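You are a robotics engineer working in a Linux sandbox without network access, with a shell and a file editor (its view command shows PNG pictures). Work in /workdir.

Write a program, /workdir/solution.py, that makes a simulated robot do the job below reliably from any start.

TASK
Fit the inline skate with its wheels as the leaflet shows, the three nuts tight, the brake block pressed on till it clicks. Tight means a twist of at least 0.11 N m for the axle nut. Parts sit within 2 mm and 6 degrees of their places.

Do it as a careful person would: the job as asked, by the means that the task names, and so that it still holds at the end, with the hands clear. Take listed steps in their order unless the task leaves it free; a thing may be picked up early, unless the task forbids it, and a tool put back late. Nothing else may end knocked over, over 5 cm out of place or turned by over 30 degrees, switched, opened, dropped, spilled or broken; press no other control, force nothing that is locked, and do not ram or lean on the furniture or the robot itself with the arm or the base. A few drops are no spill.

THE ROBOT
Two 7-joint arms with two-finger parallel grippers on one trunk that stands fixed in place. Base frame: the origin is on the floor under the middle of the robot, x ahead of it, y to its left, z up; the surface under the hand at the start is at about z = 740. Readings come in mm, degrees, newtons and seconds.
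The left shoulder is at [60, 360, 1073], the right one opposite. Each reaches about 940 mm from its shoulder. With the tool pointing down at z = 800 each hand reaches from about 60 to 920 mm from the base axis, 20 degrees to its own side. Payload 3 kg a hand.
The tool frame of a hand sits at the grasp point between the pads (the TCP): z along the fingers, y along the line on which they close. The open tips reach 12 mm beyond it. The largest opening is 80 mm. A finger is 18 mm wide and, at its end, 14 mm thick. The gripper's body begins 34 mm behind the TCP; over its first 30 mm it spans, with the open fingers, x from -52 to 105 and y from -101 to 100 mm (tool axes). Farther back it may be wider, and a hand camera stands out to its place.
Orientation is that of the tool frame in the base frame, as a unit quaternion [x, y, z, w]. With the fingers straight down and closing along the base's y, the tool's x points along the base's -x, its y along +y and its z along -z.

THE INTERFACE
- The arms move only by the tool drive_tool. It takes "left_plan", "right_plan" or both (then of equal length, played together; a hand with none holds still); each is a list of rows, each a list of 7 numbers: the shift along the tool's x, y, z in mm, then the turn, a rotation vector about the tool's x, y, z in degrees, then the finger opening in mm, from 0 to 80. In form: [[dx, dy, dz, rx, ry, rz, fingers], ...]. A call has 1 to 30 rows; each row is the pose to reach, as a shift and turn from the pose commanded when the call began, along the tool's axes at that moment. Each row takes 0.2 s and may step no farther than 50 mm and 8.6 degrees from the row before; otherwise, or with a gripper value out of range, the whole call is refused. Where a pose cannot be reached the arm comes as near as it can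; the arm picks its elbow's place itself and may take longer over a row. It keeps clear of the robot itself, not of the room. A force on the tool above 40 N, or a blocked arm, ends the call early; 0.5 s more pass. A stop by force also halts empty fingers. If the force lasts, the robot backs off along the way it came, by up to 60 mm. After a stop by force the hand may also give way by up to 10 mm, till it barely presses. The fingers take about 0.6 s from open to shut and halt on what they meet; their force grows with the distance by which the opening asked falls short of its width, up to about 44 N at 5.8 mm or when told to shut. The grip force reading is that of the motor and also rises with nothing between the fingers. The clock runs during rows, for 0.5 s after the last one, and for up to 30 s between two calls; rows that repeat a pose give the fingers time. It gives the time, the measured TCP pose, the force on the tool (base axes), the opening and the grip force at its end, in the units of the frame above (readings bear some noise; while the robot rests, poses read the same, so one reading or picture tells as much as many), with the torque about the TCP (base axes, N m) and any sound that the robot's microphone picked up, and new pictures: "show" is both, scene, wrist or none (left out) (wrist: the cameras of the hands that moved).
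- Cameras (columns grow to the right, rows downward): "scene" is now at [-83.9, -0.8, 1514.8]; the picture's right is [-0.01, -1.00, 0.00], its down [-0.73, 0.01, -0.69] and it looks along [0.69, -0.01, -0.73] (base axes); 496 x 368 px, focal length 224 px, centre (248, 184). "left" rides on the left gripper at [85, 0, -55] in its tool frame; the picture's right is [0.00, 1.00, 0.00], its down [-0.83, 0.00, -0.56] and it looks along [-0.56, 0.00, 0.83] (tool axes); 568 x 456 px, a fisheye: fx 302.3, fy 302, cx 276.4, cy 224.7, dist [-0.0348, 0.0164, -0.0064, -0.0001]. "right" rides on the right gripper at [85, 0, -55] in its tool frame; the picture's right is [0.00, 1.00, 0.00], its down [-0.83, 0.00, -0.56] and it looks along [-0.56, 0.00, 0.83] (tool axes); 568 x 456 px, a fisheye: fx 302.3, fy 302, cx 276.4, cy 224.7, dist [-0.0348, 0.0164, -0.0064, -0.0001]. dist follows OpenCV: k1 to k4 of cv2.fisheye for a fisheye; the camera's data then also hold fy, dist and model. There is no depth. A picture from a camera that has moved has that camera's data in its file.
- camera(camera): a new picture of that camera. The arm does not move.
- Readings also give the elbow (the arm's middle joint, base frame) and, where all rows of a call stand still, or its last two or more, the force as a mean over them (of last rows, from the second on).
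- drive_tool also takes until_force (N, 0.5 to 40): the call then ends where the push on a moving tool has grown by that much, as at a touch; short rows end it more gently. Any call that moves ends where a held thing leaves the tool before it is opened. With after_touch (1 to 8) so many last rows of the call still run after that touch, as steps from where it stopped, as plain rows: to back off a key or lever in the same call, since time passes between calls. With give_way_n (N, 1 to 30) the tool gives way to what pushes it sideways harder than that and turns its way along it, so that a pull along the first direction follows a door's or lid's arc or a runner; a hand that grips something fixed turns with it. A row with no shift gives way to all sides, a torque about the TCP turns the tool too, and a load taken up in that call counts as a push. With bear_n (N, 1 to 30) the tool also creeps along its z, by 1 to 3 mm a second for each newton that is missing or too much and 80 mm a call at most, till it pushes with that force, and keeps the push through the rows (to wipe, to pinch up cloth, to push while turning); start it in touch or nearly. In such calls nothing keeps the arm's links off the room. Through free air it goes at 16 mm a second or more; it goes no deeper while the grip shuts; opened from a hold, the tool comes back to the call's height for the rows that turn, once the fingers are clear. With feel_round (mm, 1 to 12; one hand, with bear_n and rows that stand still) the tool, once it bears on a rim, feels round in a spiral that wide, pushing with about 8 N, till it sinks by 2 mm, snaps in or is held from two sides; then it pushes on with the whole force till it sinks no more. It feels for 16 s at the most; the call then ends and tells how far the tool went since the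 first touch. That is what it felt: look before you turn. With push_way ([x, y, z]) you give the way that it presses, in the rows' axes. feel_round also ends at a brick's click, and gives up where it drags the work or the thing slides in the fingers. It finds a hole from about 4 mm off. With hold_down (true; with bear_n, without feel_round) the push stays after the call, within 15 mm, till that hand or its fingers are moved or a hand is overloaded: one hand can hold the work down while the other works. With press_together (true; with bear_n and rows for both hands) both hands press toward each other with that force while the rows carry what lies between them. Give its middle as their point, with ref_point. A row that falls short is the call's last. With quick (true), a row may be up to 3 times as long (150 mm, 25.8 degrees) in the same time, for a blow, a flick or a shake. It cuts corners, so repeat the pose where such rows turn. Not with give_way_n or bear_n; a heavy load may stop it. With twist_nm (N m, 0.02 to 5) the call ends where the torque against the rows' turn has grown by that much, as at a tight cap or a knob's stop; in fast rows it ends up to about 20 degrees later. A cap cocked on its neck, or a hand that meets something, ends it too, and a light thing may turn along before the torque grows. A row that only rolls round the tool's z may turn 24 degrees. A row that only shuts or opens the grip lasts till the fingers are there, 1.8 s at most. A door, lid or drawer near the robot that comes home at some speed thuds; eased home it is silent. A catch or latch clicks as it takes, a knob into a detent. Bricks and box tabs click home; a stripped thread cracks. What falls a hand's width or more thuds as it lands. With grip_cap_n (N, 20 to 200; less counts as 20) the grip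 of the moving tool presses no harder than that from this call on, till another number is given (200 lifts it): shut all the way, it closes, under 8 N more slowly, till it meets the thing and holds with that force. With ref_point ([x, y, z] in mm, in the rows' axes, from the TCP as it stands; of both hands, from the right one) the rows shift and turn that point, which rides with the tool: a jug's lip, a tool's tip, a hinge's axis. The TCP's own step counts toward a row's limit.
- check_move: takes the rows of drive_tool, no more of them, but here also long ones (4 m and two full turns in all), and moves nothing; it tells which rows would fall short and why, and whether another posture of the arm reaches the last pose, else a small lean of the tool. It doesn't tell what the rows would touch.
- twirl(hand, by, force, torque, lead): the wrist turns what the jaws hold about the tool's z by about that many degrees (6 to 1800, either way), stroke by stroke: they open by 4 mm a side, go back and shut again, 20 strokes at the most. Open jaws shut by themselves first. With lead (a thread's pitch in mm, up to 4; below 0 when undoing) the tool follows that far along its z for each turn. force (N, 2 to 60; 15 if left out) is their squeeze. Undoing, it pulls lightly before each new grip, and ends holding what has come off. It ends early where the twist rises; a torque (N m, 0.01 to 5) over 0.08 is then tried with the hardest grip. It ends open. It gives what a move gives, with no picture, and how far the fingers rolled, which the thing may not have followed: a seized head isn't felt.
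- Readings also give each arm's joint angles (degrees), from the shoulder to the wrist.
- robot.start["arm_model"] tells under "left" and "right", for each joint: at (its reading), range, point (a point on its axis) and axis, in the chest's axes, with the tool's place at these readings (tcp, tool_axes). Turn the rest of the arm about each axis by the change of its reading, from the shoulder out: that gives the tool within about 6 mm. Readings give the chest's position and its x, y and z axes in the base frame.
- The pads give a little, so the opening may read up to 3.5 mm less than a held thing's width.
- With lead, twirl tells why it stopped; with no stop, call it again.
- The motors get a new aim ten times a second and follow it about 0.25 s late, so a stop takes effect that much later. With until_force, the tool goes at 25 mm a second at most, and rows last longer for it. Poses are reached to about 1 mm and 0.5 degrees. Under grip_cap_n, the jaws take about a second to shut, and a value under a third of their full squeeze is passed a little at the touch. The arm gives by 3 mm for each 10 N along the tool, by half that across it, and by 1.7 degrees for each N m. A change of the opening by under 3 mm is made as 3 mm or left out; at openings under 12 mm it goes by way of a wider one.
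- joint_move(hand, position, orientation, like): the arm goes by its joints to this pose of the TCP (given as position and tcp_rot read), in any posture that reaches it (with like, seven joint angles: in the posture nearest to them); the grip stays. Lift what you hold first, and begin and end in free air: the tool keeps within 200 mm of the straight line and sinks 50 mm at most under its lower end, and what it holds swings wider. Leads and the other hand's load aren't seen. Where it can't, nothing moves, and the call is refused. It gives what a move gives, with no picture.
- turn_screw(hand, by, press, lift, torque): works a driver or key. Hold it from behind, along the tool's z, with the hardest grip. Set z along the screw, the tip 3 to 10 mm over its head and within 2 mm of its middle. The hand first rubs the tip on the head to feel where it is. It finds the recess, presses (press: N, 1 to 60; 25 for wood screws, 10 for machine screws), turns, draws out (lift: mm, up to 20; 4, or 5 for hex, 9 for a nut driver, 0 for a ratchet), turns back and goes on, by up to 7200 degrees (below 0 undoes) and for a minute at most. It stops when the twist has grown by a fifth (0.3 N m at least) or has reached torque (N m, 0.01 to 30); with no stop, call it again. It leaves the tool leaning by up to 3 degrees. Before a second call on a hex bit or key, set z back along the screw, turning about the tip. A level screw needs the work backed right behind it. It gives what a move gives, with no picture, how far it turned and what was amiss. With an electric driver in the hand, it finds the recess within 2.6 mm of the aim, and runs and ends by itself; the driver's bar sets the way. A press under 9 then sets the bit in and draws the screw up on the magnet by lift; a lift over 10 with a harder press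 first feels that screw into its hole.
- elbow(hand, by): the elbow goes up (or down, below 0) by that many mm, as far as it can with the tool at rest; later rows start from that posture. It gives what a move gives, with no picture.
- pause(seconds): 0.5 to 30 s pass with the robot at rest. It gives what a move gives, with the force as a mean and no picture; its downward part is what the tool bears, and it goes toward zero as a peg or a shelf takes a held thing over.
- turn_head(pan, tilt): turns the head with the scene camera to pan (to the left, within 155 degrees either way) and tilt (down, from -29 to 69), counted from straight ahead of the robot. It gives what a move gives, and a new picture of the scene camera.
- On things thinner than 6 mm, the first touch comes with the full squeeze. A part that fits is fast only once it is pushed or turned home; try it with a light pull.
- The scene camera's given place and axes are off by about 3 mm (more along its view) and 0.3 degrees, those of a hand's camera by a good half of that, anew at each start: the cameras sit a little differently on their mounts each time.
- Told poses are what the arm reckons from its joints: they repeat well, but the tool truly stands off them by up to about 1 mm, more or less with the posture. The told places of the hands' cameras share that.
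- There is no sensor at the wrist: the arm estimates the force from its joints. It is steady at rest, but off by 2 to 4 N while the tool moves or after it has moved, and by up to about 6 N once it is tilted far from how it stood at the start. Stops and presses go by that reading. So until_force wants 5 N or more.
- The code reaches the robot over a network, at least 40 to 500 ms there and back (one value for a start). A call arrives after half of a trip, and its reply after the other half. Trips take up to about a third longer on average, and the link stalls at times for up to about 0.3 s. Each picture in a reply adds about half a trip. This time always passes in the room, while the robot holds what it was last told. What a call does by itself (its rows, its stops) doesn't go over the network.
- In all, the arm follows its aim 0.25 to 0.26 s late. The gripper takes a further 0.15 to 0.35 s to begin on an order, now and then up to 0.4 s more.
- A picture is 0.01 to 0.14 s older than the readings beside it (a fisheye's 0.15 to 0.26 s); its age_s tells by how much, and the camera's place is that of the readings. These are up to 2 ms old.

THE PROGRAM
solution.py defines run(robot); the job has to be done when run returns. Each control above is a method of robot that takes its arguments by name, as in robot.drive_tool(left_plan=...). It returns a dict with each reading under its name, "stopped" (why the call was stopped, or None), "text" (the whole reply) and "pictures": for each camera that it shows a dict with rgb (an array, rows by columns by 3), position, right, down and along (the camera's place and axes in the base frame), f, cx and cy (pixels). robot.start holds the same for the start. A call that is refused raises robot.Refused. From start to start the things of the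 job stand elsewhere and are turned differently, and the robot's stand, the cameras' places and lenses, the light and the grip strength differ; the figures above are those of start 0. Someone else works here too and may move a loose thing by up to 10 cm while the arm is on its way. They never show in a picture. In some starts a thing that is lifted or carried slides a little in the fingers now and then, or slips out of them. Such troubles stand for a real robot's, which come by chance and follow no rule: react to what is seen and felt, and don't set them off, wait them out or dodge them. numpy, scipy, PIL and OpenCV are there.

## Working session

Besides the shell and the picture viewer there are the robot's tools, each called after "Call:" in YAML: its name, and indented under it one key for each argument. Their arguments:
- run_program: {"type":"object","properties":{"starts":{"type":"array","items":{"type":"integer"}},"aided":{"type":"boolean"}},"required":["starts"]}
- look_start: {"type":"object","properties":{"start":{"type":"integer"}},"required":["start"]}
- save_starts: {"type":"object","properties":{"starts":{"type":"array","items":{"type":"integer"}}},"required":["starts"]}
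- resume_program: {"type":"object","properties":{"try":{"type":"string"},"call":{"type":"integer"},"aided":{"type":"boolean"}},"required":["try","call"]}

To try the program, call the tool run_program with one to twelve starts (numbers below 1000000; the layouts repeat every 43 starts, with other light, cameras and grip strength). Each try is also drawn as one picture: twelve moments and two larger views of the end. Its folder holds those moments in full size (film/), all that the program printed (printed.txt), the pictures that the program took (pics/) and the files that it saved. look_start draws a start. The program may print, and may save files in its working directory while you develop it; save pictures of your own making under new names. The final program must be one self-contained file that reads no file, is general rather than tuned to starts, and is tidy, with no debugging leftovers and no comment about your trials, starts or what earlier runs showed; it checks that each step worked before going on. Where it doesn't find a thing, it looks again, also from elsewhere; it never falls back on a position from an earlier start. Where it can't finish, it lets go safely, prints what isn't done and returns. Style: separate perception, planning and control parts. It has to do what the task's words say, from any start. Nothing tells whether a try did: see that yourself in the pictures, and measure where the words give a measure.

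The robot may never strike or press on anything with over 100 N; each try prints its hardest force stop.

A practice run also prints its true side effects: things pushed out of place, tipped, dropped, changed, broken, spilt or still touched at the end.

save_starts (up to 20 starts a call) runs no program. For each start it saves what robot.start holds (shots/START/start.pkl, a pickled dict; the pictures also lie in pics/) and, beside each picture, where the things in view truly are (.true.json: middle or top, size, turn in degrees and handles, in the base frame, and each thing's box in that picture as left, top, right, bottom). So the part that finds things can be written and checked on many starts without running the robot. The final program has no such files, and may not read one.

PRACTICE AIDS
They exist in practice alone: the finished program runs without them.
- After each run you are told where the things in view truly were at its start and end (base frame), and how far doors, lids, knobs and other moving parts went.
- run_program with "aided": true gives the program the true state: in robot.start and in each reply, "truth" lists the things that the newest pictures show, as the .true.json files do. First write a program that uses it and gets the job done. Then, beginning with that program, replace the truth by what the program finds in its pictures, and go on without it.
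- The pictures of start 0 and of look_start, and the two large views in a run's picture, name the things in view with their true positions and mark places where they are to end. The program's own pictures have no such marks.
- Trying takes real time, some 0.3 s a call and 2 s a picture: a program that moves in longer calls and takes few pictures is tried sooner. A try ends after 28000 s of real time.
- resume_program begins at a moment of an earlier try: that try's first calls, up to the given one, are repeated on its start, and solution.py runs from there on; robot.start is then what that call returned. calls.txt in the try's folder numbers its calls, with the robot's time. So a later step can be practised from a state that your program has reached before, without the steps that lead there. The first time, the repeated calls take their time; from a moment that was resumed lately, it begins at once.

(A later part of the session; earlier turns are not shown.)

```bash
cd /workdir && wc -l src/*.py && cat dev/build.sh && cat src/a_head.py src/g_control.py
```

```text
  113 src/a_head.py
  147 src/b_model.py
  251 src/c_view.py
   34 src/d_cal.py
  146 src/e_detect.py
  346 src/f_plan.py
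  173 src/g_control.py
  486 src/h_job.py
 1696 total
#!/bin/bash
# build.sh [hooks...]: writes solution.py, with dev hooks appended if named
cd /workdir/src; cat a_head.py b_model.py c_view.py d_cal.py e_detect.py f_plan.py g_control.py h_job.py > /workdir/dev/clean.py
cp /workdir/dev/clean.py /workdir/solution.py
for h in "$@"; do cat /workdir/dev/$h.py >> /workdir/solution.py; done
python3 -m py_compile /workdir/solution.py && wc -l /workdir/solution.py
"""Fits an inline skate with its bearings, spacers, wheels, plate, washers, nuts and brake block.

Lengths are in mm, angles in degrees and forces in N. The file has five parts: the model of the
kit and of the robot, perception, planning, control, and the job that ties them together.
"""
from copy import copy
from dataclasses import dataclass, field, replace
from functools import cached_property
from itertools import product
from typing import Callable

import cv2
import numpy as np
from scipy import ndimage
from scipy.optimize import least_squares
from scipy.spatial.transform import Rotation

# ---------------------------------------------------------------------------------------------
# Geometry
# ---------------------------------------------------------------------------------------------

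UP = np.array([0.0, 0.0, 1.0])


def vec(x=0.0, y=0.0, z=0.0):
    return np.array([x, y, z], float)


def at_height(point, z):
    return vec(point[0], point[1], z)


def apart(a, b):
    """The distance between two points as seen from above."""
    return float(np.hypot(a[0] - b[0], a[1] - b[1]))


def turn(axis, angle):
    return Rotation.from_euler(axis, angle, degrees=True)


def facing_down(yaw=0.0, pitch=0.0):
    """A tool orientation: fingers down, turned by yaw, their tips swung ahead by pitch."""
    return turn('z', yaw) * turn('y', 180.0 - pitch)


def heading_of(rotation):
    """The yaw of a tool orientation, counted within the range that the wrist can turn through."""
    across = rotation.apply(vec(y=1.0))
    return float((np.degrees(np.arctan2(-across[0], across[1])) + 120.0) % 360.0 - 120.0)


def circle(radius, z, count):
    angle = np.arange(count) * 2 * np.pi / count
    return np.column_stack([radius * np.cos(angle), radius * np.sin(angle), np.full(count, z)])


def grid(area, cell, z=0.0):
    xs, ys = np.arange(area[0], area[1], cell), np.arange(area[2], area[3], cell)
    return np.stack(np.meshgrid(xs, ys, [z], indexing='ij'), axis=-1)[:, :, 0]


@dataclass(frozen=True, eq=False)
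class Pose:
    position: np.ndarray
    rotation: Rotation = field(default_factory=Rotation.identity)

    def to_world(self, points):
        return np.asarray(points, float) @ self.rotation.as_matrix().T + self.position

    def to_local(self, points):
        return (np.asarray(points, float) - self.position) @ self.rotation.as_matrix()

    def shifted(self, shift):
        return Pose(self.position + shift, self.rotation)

    def raised_to(self, z):
        return Pose(at_height(self.position, z), self.rotation)

    def compose(self, inner):
        return Pose(self.to_world(inner.position), self.rotation * inner.rotation)

    def relative(self, other):
        return Pose(self.to_local(other.position), self.rotation.inv() * other.rotation)

    def is_near(self, other, distance, angle):
        step = self.relative(other)
        return np.linalg.norm(step.position) < distance and np.degrees(step.rotation.magnitude()) < angle

    @property
    def axis(self):
        return self.rotation.apply(UP)

    @property
    def tilt(self):
        return float(np.degrees(np.arccos(np.clip(self.axis[2], -1.0, 1.0))))

    @property
    def yaw(self):
        ahead = self.rotation.apply(vec(1.0))
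        return float(np.degrees(np.arctan2(ahead[1], ahead[0])))


def between(start, goal, step, angle):
    """Tool poses from just after start up to goal, at most one step and one angle apart."""
    headings = [heading_of(pose.rotation) for pose in (start, goal)]
    first, last = (turn('z', -heading) * pose.rotation for heading, pose in zip(headings, (start, goal)))
    swing = (last * first.inv()).as_rotvec(degrees=True)
    shift, spin = goal.position - start.position, headings[1] - headings[0]
    count = int(np.ceil(max(np.linalg.norm(shift) / step, (abs(spin) + np.linalg.norm(swing)) / angle, 1)))
    return [Pose(start.position + share * shift,
                 turn('z', headings[0] + share * spin) * Rotation.from_rotvec(share * swing, degrees=True) * first)
            for share in np.arange(1, count + 1) / count]


# ---------------------------------------------------------------------------------------------
# Control
# ---------------------------------------------------------------------------------------------

ROWS_PER_CALL = 30
TOUCH_FORCE, GIVE_WAY_FORCE, RESTING_FORCE, BLOCKED_FORCE, PROD_FORCE = 5.0, 3.0, 4.0, 12.0, 30.0
ARM_GIVE = 18.0             # how far the arm yields under the force of a prod
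STROKE, BACK_OFF = 220.0, 60.0      # how far one grip turns a nut on, and how far it is eased to feel it seat again
ELBOW_SWING = 22.0          # beyond this the shoulder soon runs out of travel


class Interrupted(Exception):
    """A move was stopped by something in the way, or the hand lost what it held."""


class Arm:
    """One arm. It keeps the pose that it was last told, from which all rows are counted."""

    def __init__(self, robot, side):
        self.robot, self.side = robot, side
        self.mount, self.load, self.clicked = CAMERA_MOUNT, None, False
        self.read(robot.start)
        self.aim, self.opening = self.tool, WIDEST

    def read(self, reply):
        self.tool = Pose(np.array(reply[f'{self.side}_position'], float),
                         Rotation.from_quat(reply[f'{self.side}_tcp_rot']))
        self.width = reply[f'{self.side}_grip_width']
        self.force = np.linalg.norm(reply[f'{self.side}_ft_force'])
        self.wrist = reply[f'{self.side}_joint angles'][6]
        self.elbow = np.array(reply[f'{self.side}_elbow'], float)
        self.clicked |= any(sound in str(reply.get('heard')) for sound in ('click', 'snap'))

    @property
    def height(self):
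        return self.tool.position[2]

    @property
    def load_pose(self):
        return self.tool.compose(self.load.pose)

    def play(self, stages, **options):
        """Runs through pairs of a pose and an opening. Tells whether it ended on an awaited touch."""
        for first in range(0, len(stages), ROWS_PER_CALL):
            part = stages[first:first + ROWS_PER_CALL]
            steps = [(self.aim.relative(pose), opening) for pose, opening in part]
            rows = [[*step.position.tolist(), *step.rotation.as_rotvec(degrees=True).tolist(), float(opening)]
                    for step, opening in steps]
            reply = self.robot.drive_tool(**{f'{self.side}_plan': rows}, **options)
            self.read(reply)
            self.aim, self.opening = part[-1]
            stopped = reply['stopped'] or ''
            touched = 'until_force' in options and 'the force on the tool' in stopped
            if touched and 'passed its limit' not in stopped:
                self.aim = min((pose for pose, _ in part), key=lambda pose: abs(pose.position[2] - self.height))
                self.aim = self.aim.raised_to(self.height)
            elif stopped or 'bear_n' in options:
                self.aim = self.tool
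            if self.load and ('left the tool' in stopped or self.width < self.load.width - 6):
                lost, self.load = self.load, None
                raise Interrupted(f'the {lost.kind.name} slipped out of the {self.side} hand')
            if touched:
                return True
            if stopped:
                raise Interrupted(f'the {self.side} arm was stopped: {stopped}')
        return False

    def move(self, *waypoints, opening=None, step=45.0):
        """Goes through some poses and comes to rest at the last."""
        poses = [self.aim]
        for waypoint in waypoints:
            if not np.allclose(waypoint.position, poses[-1].position) or waypoint.rotation is not poses[-1].rotation:
                poses += between(poses[-1], waypoint, step, 8.0)
        opening = self.opening if opening is None else opening
        self.play([(pose, opening) for pose in poses[1:] + poses[-1:]])
        if np.linalg.norm(self.aim.position - self.tool.position) > 1.8:
            if self.force > BLOCKED_FORCE:
                raise Interrupted(f'the {self.side} hand met something in its way')
            self.aim = self.tool

    def settle(self, goal, within=0.35):
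        """Goes to a pose, then corrects its aim until the tool reads as standing there."""
        self.move(goal)
        for _ in range(4):
            if not self.tool.is_near(goal, 8.0, 5.0):
                raise Interrupted(f'the {self.side} arm does not get to its place')
            miss = goal.position - self.tool.position
            twist = (goal.rotation * self.tool.rotation.inv()).as_rotvec(degrees=True)
            if np.hypot(*miss[:2]) < within and abs(miss[2]) < 1.0 and np.all(np.abs(twist) < within * vec(2, 2, 1.2)):
                return
            aim = nudged(self.aim, 0.8 * np.concatenate([miss, twist]))
            aside = nudged(aim, np.array([2.0, 2.0, 0.0, 0.0, 0.0, 1.2]))     # small steps are swallowed
            self.play([(pose, self.opening) for pose in (aside, aim, aim)])

    def raise_elbow(self):
        """Brings the elbow back up if it has wandered out to the side."""
        if elbow_swing(self.side, self.tool, self.elbow) > ELBOW_SWING:
            self.read(self.robot.elbow(hand=self.side, by=300))
            self.aim = self.tool

    def rise(self, by, step=45.0):
        """Goes straight up, until the tool reads as having got there."""
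        height = self.height + by
        for _ in range(3):
            self.move(self.aim.raised_to(height), step=step)
            if self.height > height - 2:
                return

    def lower(self, slowly, then=0.0, axis=UP):
        """Goes down along an axis, first slowly and then faster, until it touches something."""
        halfway, end = self.aim.shifted(-slowly * axis), self.aim.shifted(-(slowly + then) * axis)
        poses = between(self.aim, halfway, 2.0, 8.0) if slowly > 0 else []
        poses += between(halfway, end, 5.0, 8.0) if then > 0 else []
        return self.play([(pose, self.opening) for pose in poses + [end]], until_force=TOUCH_FORCE)

    def feel(self, depth):
        """Goes down until two touches agree. Tells whether it then rests on something."""
        lowest, last = self.height - depth, np.inf
        for _ in range(6):
            if self.height < lowest + 1 or not self.lower(self.height - lowest):
                break
            if abs(self.height - last) < 0.7:
                return True
            last = self.height
            self.rise(4.0)
        return False

    def prod(self, by, axis):
        """Pushes firmly down an axis, onto something that is expected to stop within so many mm."""
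        stop, end = self.aim.shifted(-by * axis), self.aim.shifted(-(by + ARM_GIVE) * axis)
        poses = between(self.aim, stop, max(by / 10, 2.0), 8.0) + between(stop, end, 1.05, 8.0)
        self.play([(pose, self.opening) for pose in poses + [end]], until_force=PROD_FORCE)

    def bear(self, force, done):
        """Pushes down, giving way sideways, until done or until the tool sinks no more, then eases off."""
        for _ in range(6):
            before = self.height
            self.play([(self.aim, self.opening)] * 8, bear_n=force, give_way_n=GIVE_WAY_FORCE)
            if done() or before - self.height < 0.5:
                break
        self.play([(self.aim, self.opening)] * 5, bear_n=RESTING_FORCE, give_way_n=GIVE_WAY_FORCE)

    def set_fingers(self, opening):
        self.play([(self.aim, opening)] * 2)

    def release(self, gap=5.0):
        load, self.load = self.load, None
        self.set_fingers(load.kind.width + gap)

    def look(self):
        picture = self.robot.camera(camera=self.side)['pictures'][self.side]
        return View(picture, self.tool, self.width, self.mount)

    def middle_heading(self):
        """The yaw at which the wrist is in the middle of its range."""
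        return heading_of(self.tool.rotation) + self.wrist - WRIST_MIDDLE

    def stroke(self, middle, opening, by=STROKE):
        """Takes a new grip on a nut and turns it clockwise by one stroke, following its thread."""
        here = self.aim
        start = Pose(here.position, turn('z', middle + by / 2 - heading_of(here.rotation)) * here.rotation)
        end = Pose(here.position - UP * THREAD_PITCH * by / 360, turn('z', -by) * start.rotation)
        self.play([(pose, opening) for pose in [here] + between(here, start, 5.0, 22.0) + [start]]
                  + [(pose, 0.0) for pose in [start, start] + between(start, end, 5.0, 22.0)])

    def twirl(self, by):
        """Turns a nut on clockwise. Tells whether it reached the tightening torque."""
        reply = self.robot.twirl(hand=self.side, by=by, force=15, torque=TIGHTENING_TORQUE, lead=THREAD_PITCH)
        self.read(reply)
        self.aim, self.opening = self.tool, self.width
        return 'torque asked for' in (reply['stopped'] or '')
```

```bash
cd /workdir && cat src/h_job.py
```

```text
# ---------------------------------------------------------------------------------------------
# The job
# ---------------------------------------------------------------------------------------------

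KIT_LOOKOUTS = ((560, 220), (620, 80), (660, 300), (480, 380), (480, 20), (700, -100))
HEAD_POSES = ((0, 42), (-12, 36), (12, 48))
SURVEY = ((40, 260, 168, -20), (130, 345, 168, -20), (230, 255, 150, 0), (230, 365, 150, 0))
WIDER_SURVEY = ((50, 80, 168, -20), (20, 400, 168, -20), (150, 190, 175, -10), (150, 440, 175, -10))
PART_VIEWS = ((45, 45, 55), (0, 0, 36), (20, -50, 55), (65, 0, 65))     # from the top of the part
POST_VIEWS = ((20, 38, 45), (20, -38, 45), (50, 0, 50), (-5, 0, 45))    # from the tip of the post
HOPS = [vec()] + [radius * turn('z', way).apply(vec(1.0)) for radius, ways in (
    (1.0, (0, 180, 90, 270)), (1.9, (0, 180, 45, 225, 135, 315, 90, 270)), (2.9, (0, 180))) for way in ways]
SAFE_HEIGHT = TABLE_HEIGHT + 125
POISE = 5.0                 # how far over a part the fingertips wait
SEATED, JAMMED = 1.2, 3.0   # how proud a part may feel if it is home, and if pushing moves it no more


class Unfinished(Exception):
    """The job cannot go on."""


class Job:
    def __init__(self, robot):
        self.robot = robot
        self.arms = {side: Arm(robot, side) for side in SIDES}
        self.site = None
        self.parked = set()
        self.to_fit = {kind: kind.count for kind in (BEARING, SPACER, WHEEL, PLATE, WASHER, NUT, BLOCK)}
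        self.to_do = [(step, axle) for step in (LOWER_BEARING, SPACER_STEP, WHEEL_STEP, UPPER_BEARING)
                      for axle in AXLE_TIPS]
        self.to_do += [(PLATE_STEP, 'middle axle')]
        self.to_do += [(step, axle) for step in (WASHER_STEP, NUT_STEP) for axle in AXLE_TIPS]
        self.to_do += [(BLOCK_STEP, 'brake stud')]

    def work(self):
        try:
            self.set_up()
        except (Interrupted, Unfinished) as trouble:
            self.recover(trouble)
            self.set_up()
        posts = {post.name: post for post in self.site.axles + [self.site.stud]}
        while self.to_do:
            step, name = self.to_do[0]
            self.fit(step, posts[name])
            self.to_do.pop(0)

    def wind_up(self):
        """Puts down what is still held, and takes both hands clear."""
        for arm in self.arms.values():
            try:
                if arm.load:
                    self.set_down(arm, 0.0, arm.side)
                self.park(arm)
            except (Interrupted, Unfinished) as trouble:
                print(f'The {arm.side} hand could not withdraw: {trouble}')

    # Getting about

    def follow_route(self, arm, goal, opening=None):
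        """Takes a hand to a pose; an empty one sets its opening once it has risen."""
        if self.site is None:
            arm.move(goal)
        else:
            points = hand_points(max(arm.opening, opening or 0.0), arm.load)
            first, *rest = plan_route(self.site, arm.aim, goal, points)
            if opening is not None and first.position[2] > arm.aim.position[2] + 1 and rest:
                arm.move(first)
            arm.move(first, *rest, opening=opening)

    def travel(self, arm, goal, opening=None):
        """Takes a hand to a pose, by way of its parking place if the arm's posture keeps it from there."""
        self.parked.discard(arm.side)
        for waypoint in plan_lane(self.site, arm.side, arm.aim, goal, arm.load) if arm.load else ():
            self.follow_route(arm, waypoint)
            arm.raise_elbow()
        self.follow_route(arm, goal, opening)
        if not arm.tool.is_near(goal, 15.0, 8.0):
            self.follow_route(arm, parking_of(arm.side))
            arm.raise_elbow()
            self.follow_route(arm, goal, opening)

    def park(self, arm):
        if arm.side not in self.parked:
            self.follow_route(arm, parking_of(arm.side), WIDEST)
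            arm.raise_elbow()
            self.parked.add(arm.side)

    def use(self, side):
        """The arm of a side, once the other one is out of its way."""
        for other in self.arms.values():
            if other.side != side:
                self.park(other)
        return self.arms[side]

    def view_from(self, arm, tool, opening=None):
        self.travel(arm, tool, opening)
        arm.raise_elbow()
        return arm.look()

    # Finding the kit and its parts

    def set_up(self):
        left = self.use('left')
        self.site = Site(self.look_for_kit(left))
        board = self.feel_surface(left, plan_free_spot(self.site))
        rings = [place for kind, place in PEGGED if kind is BEARING]
        self.site = Site(self.calibrate_arm(left, BEARING.shape, rings, self.site.kit.raised_to(board)))
        right = self.use('right')
        self.look_for_leaflet()
        self.calibrate_on_plate(right)
        self.survey(right, [self.survey_pose('right', spot) for spot in SURVEY], (WHEEL, NUT, BLOCK))
        for kind in (WHEEL, NUT, BLOCK):
            self.search(kind, right)

    def look_for_kit(self, arm):
        for x, y in KIT_LOOKOUTS:
            kit = find_kit(self.view_from(arm, Pose(vec(x, y, TABLE_HEIGHT + 210), facing_down(0, -25))))
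            if kit:
                return kit
        raise Unfinished('the board with the bearings is nowhere to be seen')

    def look_for_leaflet(self):
        """Narrows the room that is left for the leaflet down to where it stands."""
        for pan, tilt in HEAD_POSES:
            picture = self.robot.turn_head(pan=pan, tilt=tilt)['pictures']['scene']
            leaflet = find_leaflet(HeadView(picture), self.site.kit)
            if leaflet:
                self.site.leaflet, self.site.leaflet_play = leaflet, 10.0
                return

    def feel_surface(self, arm, spot):
        """The height of a surface, as an arm feels it near a pose that should put its fingertips on it."""
        self.travel(arm, spot.shifted(20 * UP), 20.0)
        touched = arm.feel(34.0)
        height = arm.height - TIP
        arm.rise(30.0)
        if not touched:
            raise Unfinished('a surface is not where it was seen')
        return height

    def calibrate_on_plate(self, arm):
        """Finds how an arm's camera sits, from the holes of the plate."""
        site, plate = self.site, None
        for _ in range(3):
            for thing in site.of_kind(PLATE):
                plate = self.examine(arm, thing, facing_down(site.kit.yaw), WIDEST, 8.0)
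            if plate:
                break
            self.search(PLATE, arm, site.kit.position)
            self.use(arm.side)
        else:
            raise Unfinished('the plate is nowhere to be seen')
        top = self.feel_surface(arm, Pose(plate.pose.to_world(UP * (TIP + PLATE.height / 2)), facing_down(site.kit.yaw)))
        pose = self.calibrate_arm(arm, Shape(((HOLE_RADIUS, 0),)), HOLES, plate.pose.raised_to(top - PLATE.height / 2))
        site.things[site.things.index(plate)] = Thing(PLATE, pose)

    def calibrate_arm(self, arm, shape, marks, frame):
        """Finds how an arm's camera sits, from a pattern at a known height. Returns the pattern's frame."""
        middle, views = at_height(frame.to_world(np.mean(marks, axis=0)), self.site.kit.position[2]), []
        for yaws, height in (((-55, 0, 55, 110), 72), ((80, 25, -30), 95)):
            for yaw in self.site.kit.yaw + np.array(yaws):
                tool = Pose(middle + turn('z', yaw).apply(vec(25, 0, height)), facing_down(yaw))
                views.append(self.view_from(arm, plan_viewpoint(self.site, arm.side, tool, hand_points(WIDEST)), WIDEST))
            result = calibrate(views, shape, marks, frame)
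            if result:
                arm.mount = result[0]
                return result[1]
        raise Unfinished(f'the {arm.side} camera could not be calibrated')

    def survey_pose(self, side, spot):
        x, y, z, pitch = spot
        return Pose(self.site.kit.to_world(vec(x, SIDES[side] * y, z)), facing_down(self.site.kit.yaw, pitch))

    def survey(self, arm, tools, kinds):
        """Looks from some poses, and notes the parts of these kinds that are not known yet."""
        site = self.site
        views = [self.view_from(arm, plan_viewpoint(site, arm.side, tool, hand_points(WIDEST)), WIDEST) for tool in tools]
        for kind in kinds:
            site.things += detect(views, kind, site, self.to_fit[kind] - len(site.of_kind(kind)))

    def search(self, kind, arm, near=None):
        """Looks for missing parts: first near a place, then over both halves of the board."""
        rounds = []
        if near is not None:
            kit = self.site.kit
            tools = [Pose(at_height(near, kit.position[2]) + kit.rotation.apply(offset), facing_down(kit.yaw, -15))
                     for offset in ((-10, 0, 150), (50, 55, 150), (50, -55, 150))]
            rounds.append((max(SIDES, key=lambda side: (
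                min(0.0, *(reach_to_spare(side, tool) for tool in tools)), side == arm.side)), tools))
        for side in sorted(SIDES, key=lambda side: side != arm.side):
            rounds += [(side, [self.survey_pose(side, spot) for spot in spots]) for spots in (SURVEY, WIDER_SURVEY)]
        for side, tools in rounds:
            if len(self.site.of_kind(kind)) >= self.to_fit[kind]:
                return
            self.survey(self.use(side), tools, (kind,))

    def examine(self, arm, thing, rotation, opening, rise=2.5):
        """Looks closely at a thing, and corrects what is known of it. Returns it, or None if it is gone."""
        site, kind, views = self.site, thing.kind, []
        top = thing.pose.position + UP * kind.height / 2
        for tool in plan_views(site, arm.side, top, rotation, PART_VIEWS, hand_points(opening)):
            views.append(self.view_from(arm, tool, opening))
            if len(views) >= 2:
                fit = recognise(views[-3:], kind, thing.pose, 8.0, rise)
                if fit.support > CLEAR_SUPPORT or fit.support < 0.25:
                    break
        if fit.support < FAINT_SUPPORT:
            site.doubt(thing)
            return None
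        low = thing.pose.position[2] - fit.pose.position[2]
        if max(fit.pose.tilt, thing.pose.tilt) < LEVEL and abs(low) < 3:    # what it rests on tells its height, too
            fit = refine(views[-3:], kind.shape, fit.pose.shifted(low / 2 * UP), (2, 2, 0, 0, 0, 0))
        site.things.remove(thing)
        site.things.append(Thing(kind, fit.pose))
        return site.things[-1]

    # Handling parts

    def fetch(self, kind, fitter):
        """Gets a part upright into the fitter's hand, by way of the board where need be."""
        site, chosen = self.site, None
        site.doubts.clear()
        for _ in range(14):
            if not site.of_kind(kind):
                self.search(kind, self.arms[fitter])
            if not site.of_kind(kind):
                raise Unfinished(f'no {kind.name} is to be found within reach')
            options = [(plan_grasp(site, thing, fitter), thing) for thing in site.of_kind(kind)]
            grasp, thing = min((option for option in options if option[0]),
                               key=lambda option: (option[1] is not chosen, option[0].cost), default=options[0])
            if grasp is None:
                site.doubt(thing)
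                self.search(kind, self.arms[fitter], thing.pose.position)
                continue
            arm = self.use(grasp.side)
            try:
                chosen = self.examine(arm, thing, grasp.viewing, grasp.opening)
                if chosen is None:
                    self.search(kind, arm, thing.pose.position)
                    continue
                grasp = plan_grasp(site, chosen, fitter)
                if grasp and grasp.side == arm.side and self.pick(arm, chosen, grasp):
                    if grasp.exact:
                        return
                    chosen = self.set_down(arm, grasp.release, fitter)
            except Interrupted as trouble:
                self.recover(trouble, fitter)
                self.search(kind, arm, arm.tool.position)
        raise Unfinished(f'no {kind.name} could be picked up')

    def pick(self, arm, thing, grasp):
        """Takes a thing up. Tells whether the hand holds it."""
        kind = thing.kind
        top = thing.pose.to_world(body_points(kind))[:, 2].max()
        approach = top + 8 - grasp.tool.to_world(finger_points(grasp.opening))[:, 2].min()
        hover = grasp.tool.shifted(approach * UP)
        self.site.failed_grasps.append(grasp.tool)
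        self.travel(arm, hover, grasp.opening)
        arm.settle(hover)
        arm.lower(approach + (3.0 if grasp.from_floor else 0.0))
        if arm.height < grasp.tool.position[2] + 2.5:
            arm.set_fingers(0.0)
            if 0.78 * kind.width < arm.width < kind.width + 2:
                self.site.failed_grasps.pop()
                self.site.things.remove(thing)
                held = arm.tool.relative(thing.pose)
                held = held if kind.length else Pose(held.position * vec(1, 0, 1), held.rotation)
                arm.load = Load(kind, held, arm.width)
                arm.move(*(arm.aim.shifted(height * UP) for height in (6, 12, 20, 40)))
                self.check_load(arm, [arm.look()])
                return True
            arm.set_fingers(grasp.opening)
        arm.rise(approach + 15)
        return False

    @staticmethod
    def check_load(arm, views):
        """Corrects what is known of how the part sits in the hand."""
        load = arm.load
        views = [view.carried_to(arm.tool) for view in views]
        slack = 1.0 if load.kind.length else 0.0
        for reach, rise in ((2.5, slack), (10.0, 2.0)):
            fit = locate(views, load.kind.shape, arm.load_pose, reach, rise, slack, slack)
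            if fit.support > FAINT_SUPPORT:
                arm.load = Load(load.kind, arm.tool.relative(fit.pose), arm.width)
                return

    def set_down(self, arm, pitch, fitter):
        """Puts the held part on a free place of the board. Returns it as a thing that lies there."""
        kind = arm.load.kind
        tool = plan_set_down(self.site, arm.side, arm.tool, arm.load, pitch, fitter)
        if tool is None:
            raise Unfinished(f'there is no room to put the {kind.name} down')
        self.travel(arm, tool.shifted(8 * UP))
        arm.lower(14.0)
        pose = arm.load_pose
        arm.release(8.0)
        arm.rise(kind.height + 20)
        self.site.things.append(Thing(kind, come_to_rest(self.site, kind, pose)))
        return self.site.things[-1]

    def recover(self, trouble, fitter=None):
        """Gets the hands clear and empty after something went wrong."""
        print(f'Trying again, as {trouble}')
        for arm in self.arms.values():
            if arm.height < SAFE_HEIGHT:
                if arm.load is None and arm.opening < arm.width - 2:
                    arm.set_fingers(min(arm.width + 8, WIDEST))
                arm.rise(SAFE_HEIGHT - arm.height)
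            if arm.load:
                self.set_down(arm, 0.0, fitter)

    # Fitting parts

    def fit(self, step, post):
        """Does one step of the leaflet on one post, and checks it."""
        fitter = choose_fitter(self.site, step.kind, post)
        arm, height = self.arms[fitter], None
        for _ in range(6):
            try:
                if height is None:
                    if step is not PLATE_STEP:
                        self.sight_post(self.use(fitter), post)
                    self.fetch(step.kind, fitter)
                    height = self.thread(arm, step, post)
                if height is None:
                    self.set_down(arm, 0.0, fitter)
                    continue
                if step is NUT_STEP:
                    self.screw_down(arm, post, height)
                elif step.tight or height - step.seat > SEATED:
                    self.push_home(arm, step, post, height)
                break
            except Interrupted as trouble:
                let_go_at = None if arm.load else arm.tool.position
                self.recover(trouble, fitter)
                height = None if let_go_at is None else self.find_on_post(self.use(fitter), step, post)
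                if height is None:
                    self.search(step.kind, arm, let_go_at)
        else:
            raise Unfinished(f'the {step.name} does not go onto the {post.name}')
        self.to_fit[step.kind] -= 1
        for each in self.site.axles if step is PLATE_STEP else [post]:
            each.done.append(step)

    def sight_post(self, arm, post):
        """Measures where a post stands now. Returns the views."""
        views, points = [], hand_points(arm.opening, arm.load)
        tools = list(plan_views(self.site, arm.side, post.tip.position, facing_down(self.site.kit.yaw), POST_VIEWS, points))
        tools[:2] = sorted(tools[:2], key=lambda tool: apart(tool.position, arm.tool.position))
        for tool in tools:
            views.append(self.view_from(arm, tool))
            if len(views) >= 2 and measure_post(views, post, 4.0 * (len(views) - 1)) > 0.42:
                return views
        if measure_post(views, post, 25.0) > 0.3:
            return views
        raise Unfinished(f'the {post.name} is not to be seen')

    def line_up_plate(self, arm):
        """Measures all three axles from beside them. Returns where the plate goes and the tool's rotation."""
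        site, rotation = self.site, arm.aim.rotation
        middle, toe, heel = site.axles
        towards = np.sign(site.kit.rotation.inv().apply(rotation.apply(vec(1.0)))[1])
        points = hand_points(0.0, arm.load)
        views = [self.view_from(arm, plan_viewpoint(site, arm.side, Pose(
            middle.tip.position + site.kit.rotation.apply(vec(-45, -towards * y, 45)), rotation), points))
            for y in (-5, 50, 105)]
        for axle in site.axles:
            near = sorted(views, key=lambda view: apart(view.camera.position, axle.tip.position))
            if measure_post(near[:2], axle, 4.0) < 0.3:
                raise Unfinished(f'the {axle.name} is not to be seen')
        self.check_load(arm, views)
        line = heel.tip.position - toe.tip.position
        askew = (np.degrees(np.arctan2(-line[0], line[1])) - arm.aim.compose(arm.load.pose).yaw + 90) % 180 - 90
        centre = np.mean([axle.tip.position for axle in site.axles], axis=0)
        return Pose(centre, middle.tip.rotation), turn('z', askew) * arm.aim.rotation

    def thread(self, arm, step, post):
        """Puts the held part over a post and lets go. Returns its height there, or None if it is still held."""
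        rotation, arm.clicked = facing_down(self.site.kit.yaw), False
        for hops in (HOPS[:1], HOPS):
            if step is PLATE_STEP:
                tip, rotation = self.line_up_plate(arm)
            elif hops is HOPS:
                self.check_load(arm, self.sight_post(arm, post))
                tip = post.tip
            else:
                tip = post.tip
                self.travel(arm, over_tip(arm.load, tip, rotation, 15.0))
                if abs(arm.width - arm.load.width) > 0.35:
                    self.check_load(arm, [arm.look()])
            for hop in hops:
                if self.try_on(arm, step, tip.shifted(hop), rotation):
                    height = post.height_of(arm.load_pose.position)
                    arm.release()
                    return height
        return None

    @staticmethod
    def try_on(arm, step, tip, rotation):
        """Lowers the held part over a tip. Tells whether it went on; if not, it is lifted clear again."""
        half = step.kind.height / 2

        def sunk():
            return tip.position[2] - arm.load_pose.position[2] + half

        arm.settle(over_tip(arm.load, tip, rotation, 3.0))
        arm.lower(12.0, max(half - step.seat - 7.0, 0.0), tip.axis)
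        if step.press and (sunk() > 1.5 or step is BLOCK_STEP) and sunk() < half - step.seat - 0.7:
            arm.bear(step.press, lambda: sunk() > half - step.seat - 0.7)
        if sunk() >= step.caught:
            return True
        arm.rise(sunk() + 3, step=4.0)
        return False

    def find_on_post(self, arm, step, post):
        """The height at which a part that was let fall sits on its post, or None if it does not."""
        views = [self.view_from(arm, tool, 40.0) for tool in plan_views(
            self.site, arm.side, post.tip.position, facing_down(self.site.kit.yaw), POST_VIEWS[:3], hand_points(40.0))]
        highest = step.kind.height / 2 - 1
        guess = Pose(post.point_at((step.seat + highest) / 2), post.tip.rotation)
        fit = locate(views, step.kind.shape, guess, 1.5, (highest - step.seat) / 2, 3.0)
        return post.height_of(fit.pose.position) if fit.support > 0.45 else None

    def poise(self, arm, step, post, height, opening):
        """Brings the fingertips just over a part that sits at about this height on its post."""
        above = Pose(post.point_at(height + step.kind.height / 2 + TIP + POISE), facing_down(self.site.kit.yaw))
        if arm.height < above.position[2] - 1:
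            arm.rise(above.position[2] - arm.height)
        arm.move(above.raised_to(arm.aim.position[2]), above, opening=opening)
        arm.settle(above, 0.7)

    def push_home(self, arm, step, post, height):
        """Pushes a part down onto its seat with the fingertips."""
        for attempt in range(4):
            self.poise(arm, step, post, height, step.prod)
            arm.prod(POISE + max(height - step.seat, 0.0), post.tip.axis)
            proud = post.proud(step, arm.height)
            sank, height = height - step.seat - proud, step.seat + proud
            arm.rise(POISE)
            if arm.clicked if step is BLOCK_STEP else proud < (JAMMED if attempt and sank < 0.4 else SEATED):
                return
        if proud > JAMMED:
            raise Unfinished(f'the {step.name} on the {post.name} stands {proud:.1f} mm proud')

    def screw_down(self, arm, post, height):
        """Turns a nut down its thread until it is tight."""
        opening = NUT.width + 7
        around = Pose(post.point_at(height) + NUT.grip * UP, facing_down(self.site.kit.yaw))
        arm.move(around.raised_to(arm.aim.position[2]), opening=opening)
        arm.settle(around)
        middle = arm.middle_heading()
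        free_turns = min((height - NUT_STEP.seat + 0.5) / THREAD_PITCH, THREAD_TURNS)
        for _ in range(int(free_turns * 360 / STROKE)):
            arm.stroke(middle, opening)
            if arm.width < NUT.width - 4:
                raise Interrupted(f'the nut is no longer on the {post.name}')
        for _ in range(6):
            arm.set_fingers(opening)
            arm.settle(Pose(at_height(around.position, arm.height), facing_down(middle)))
            if arm.twirl(360):
                break
            arm.stroke(middle, opening, -BACK_OFF)      # a nut that is seated already shows no rise in twist
        else:
            raise Unfinished(f'the nut on the {post.name} does not tighten')
        self.poise(arm, NUT_STEP, post, NUT_STEP.seat + 2, 0.0)
        arm.feel(POISE + 6)
        proud = post.proud(NUT_STEP, arm.height)
        arm.rise(10.0)
        if proud > JAMMED:
            raise Unfinished(f'the nut on the {post.name} has jammed {proud:.1f} mm above its seat')


def run(robot):
    job = Job(robot)
    try:
        job.work()
    except (Unfinished, Interrupted, robot.Refused) as trouble:
        print(f'Stopped, as {trouble}.')
    job.wind_up()
    if job.to_do:
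        print('Not done: ' + ', '.join(f'{step.name} on the {post}' for step, post in job.to_do) + '.')
    else:
        print('The skate is fitted.')
```

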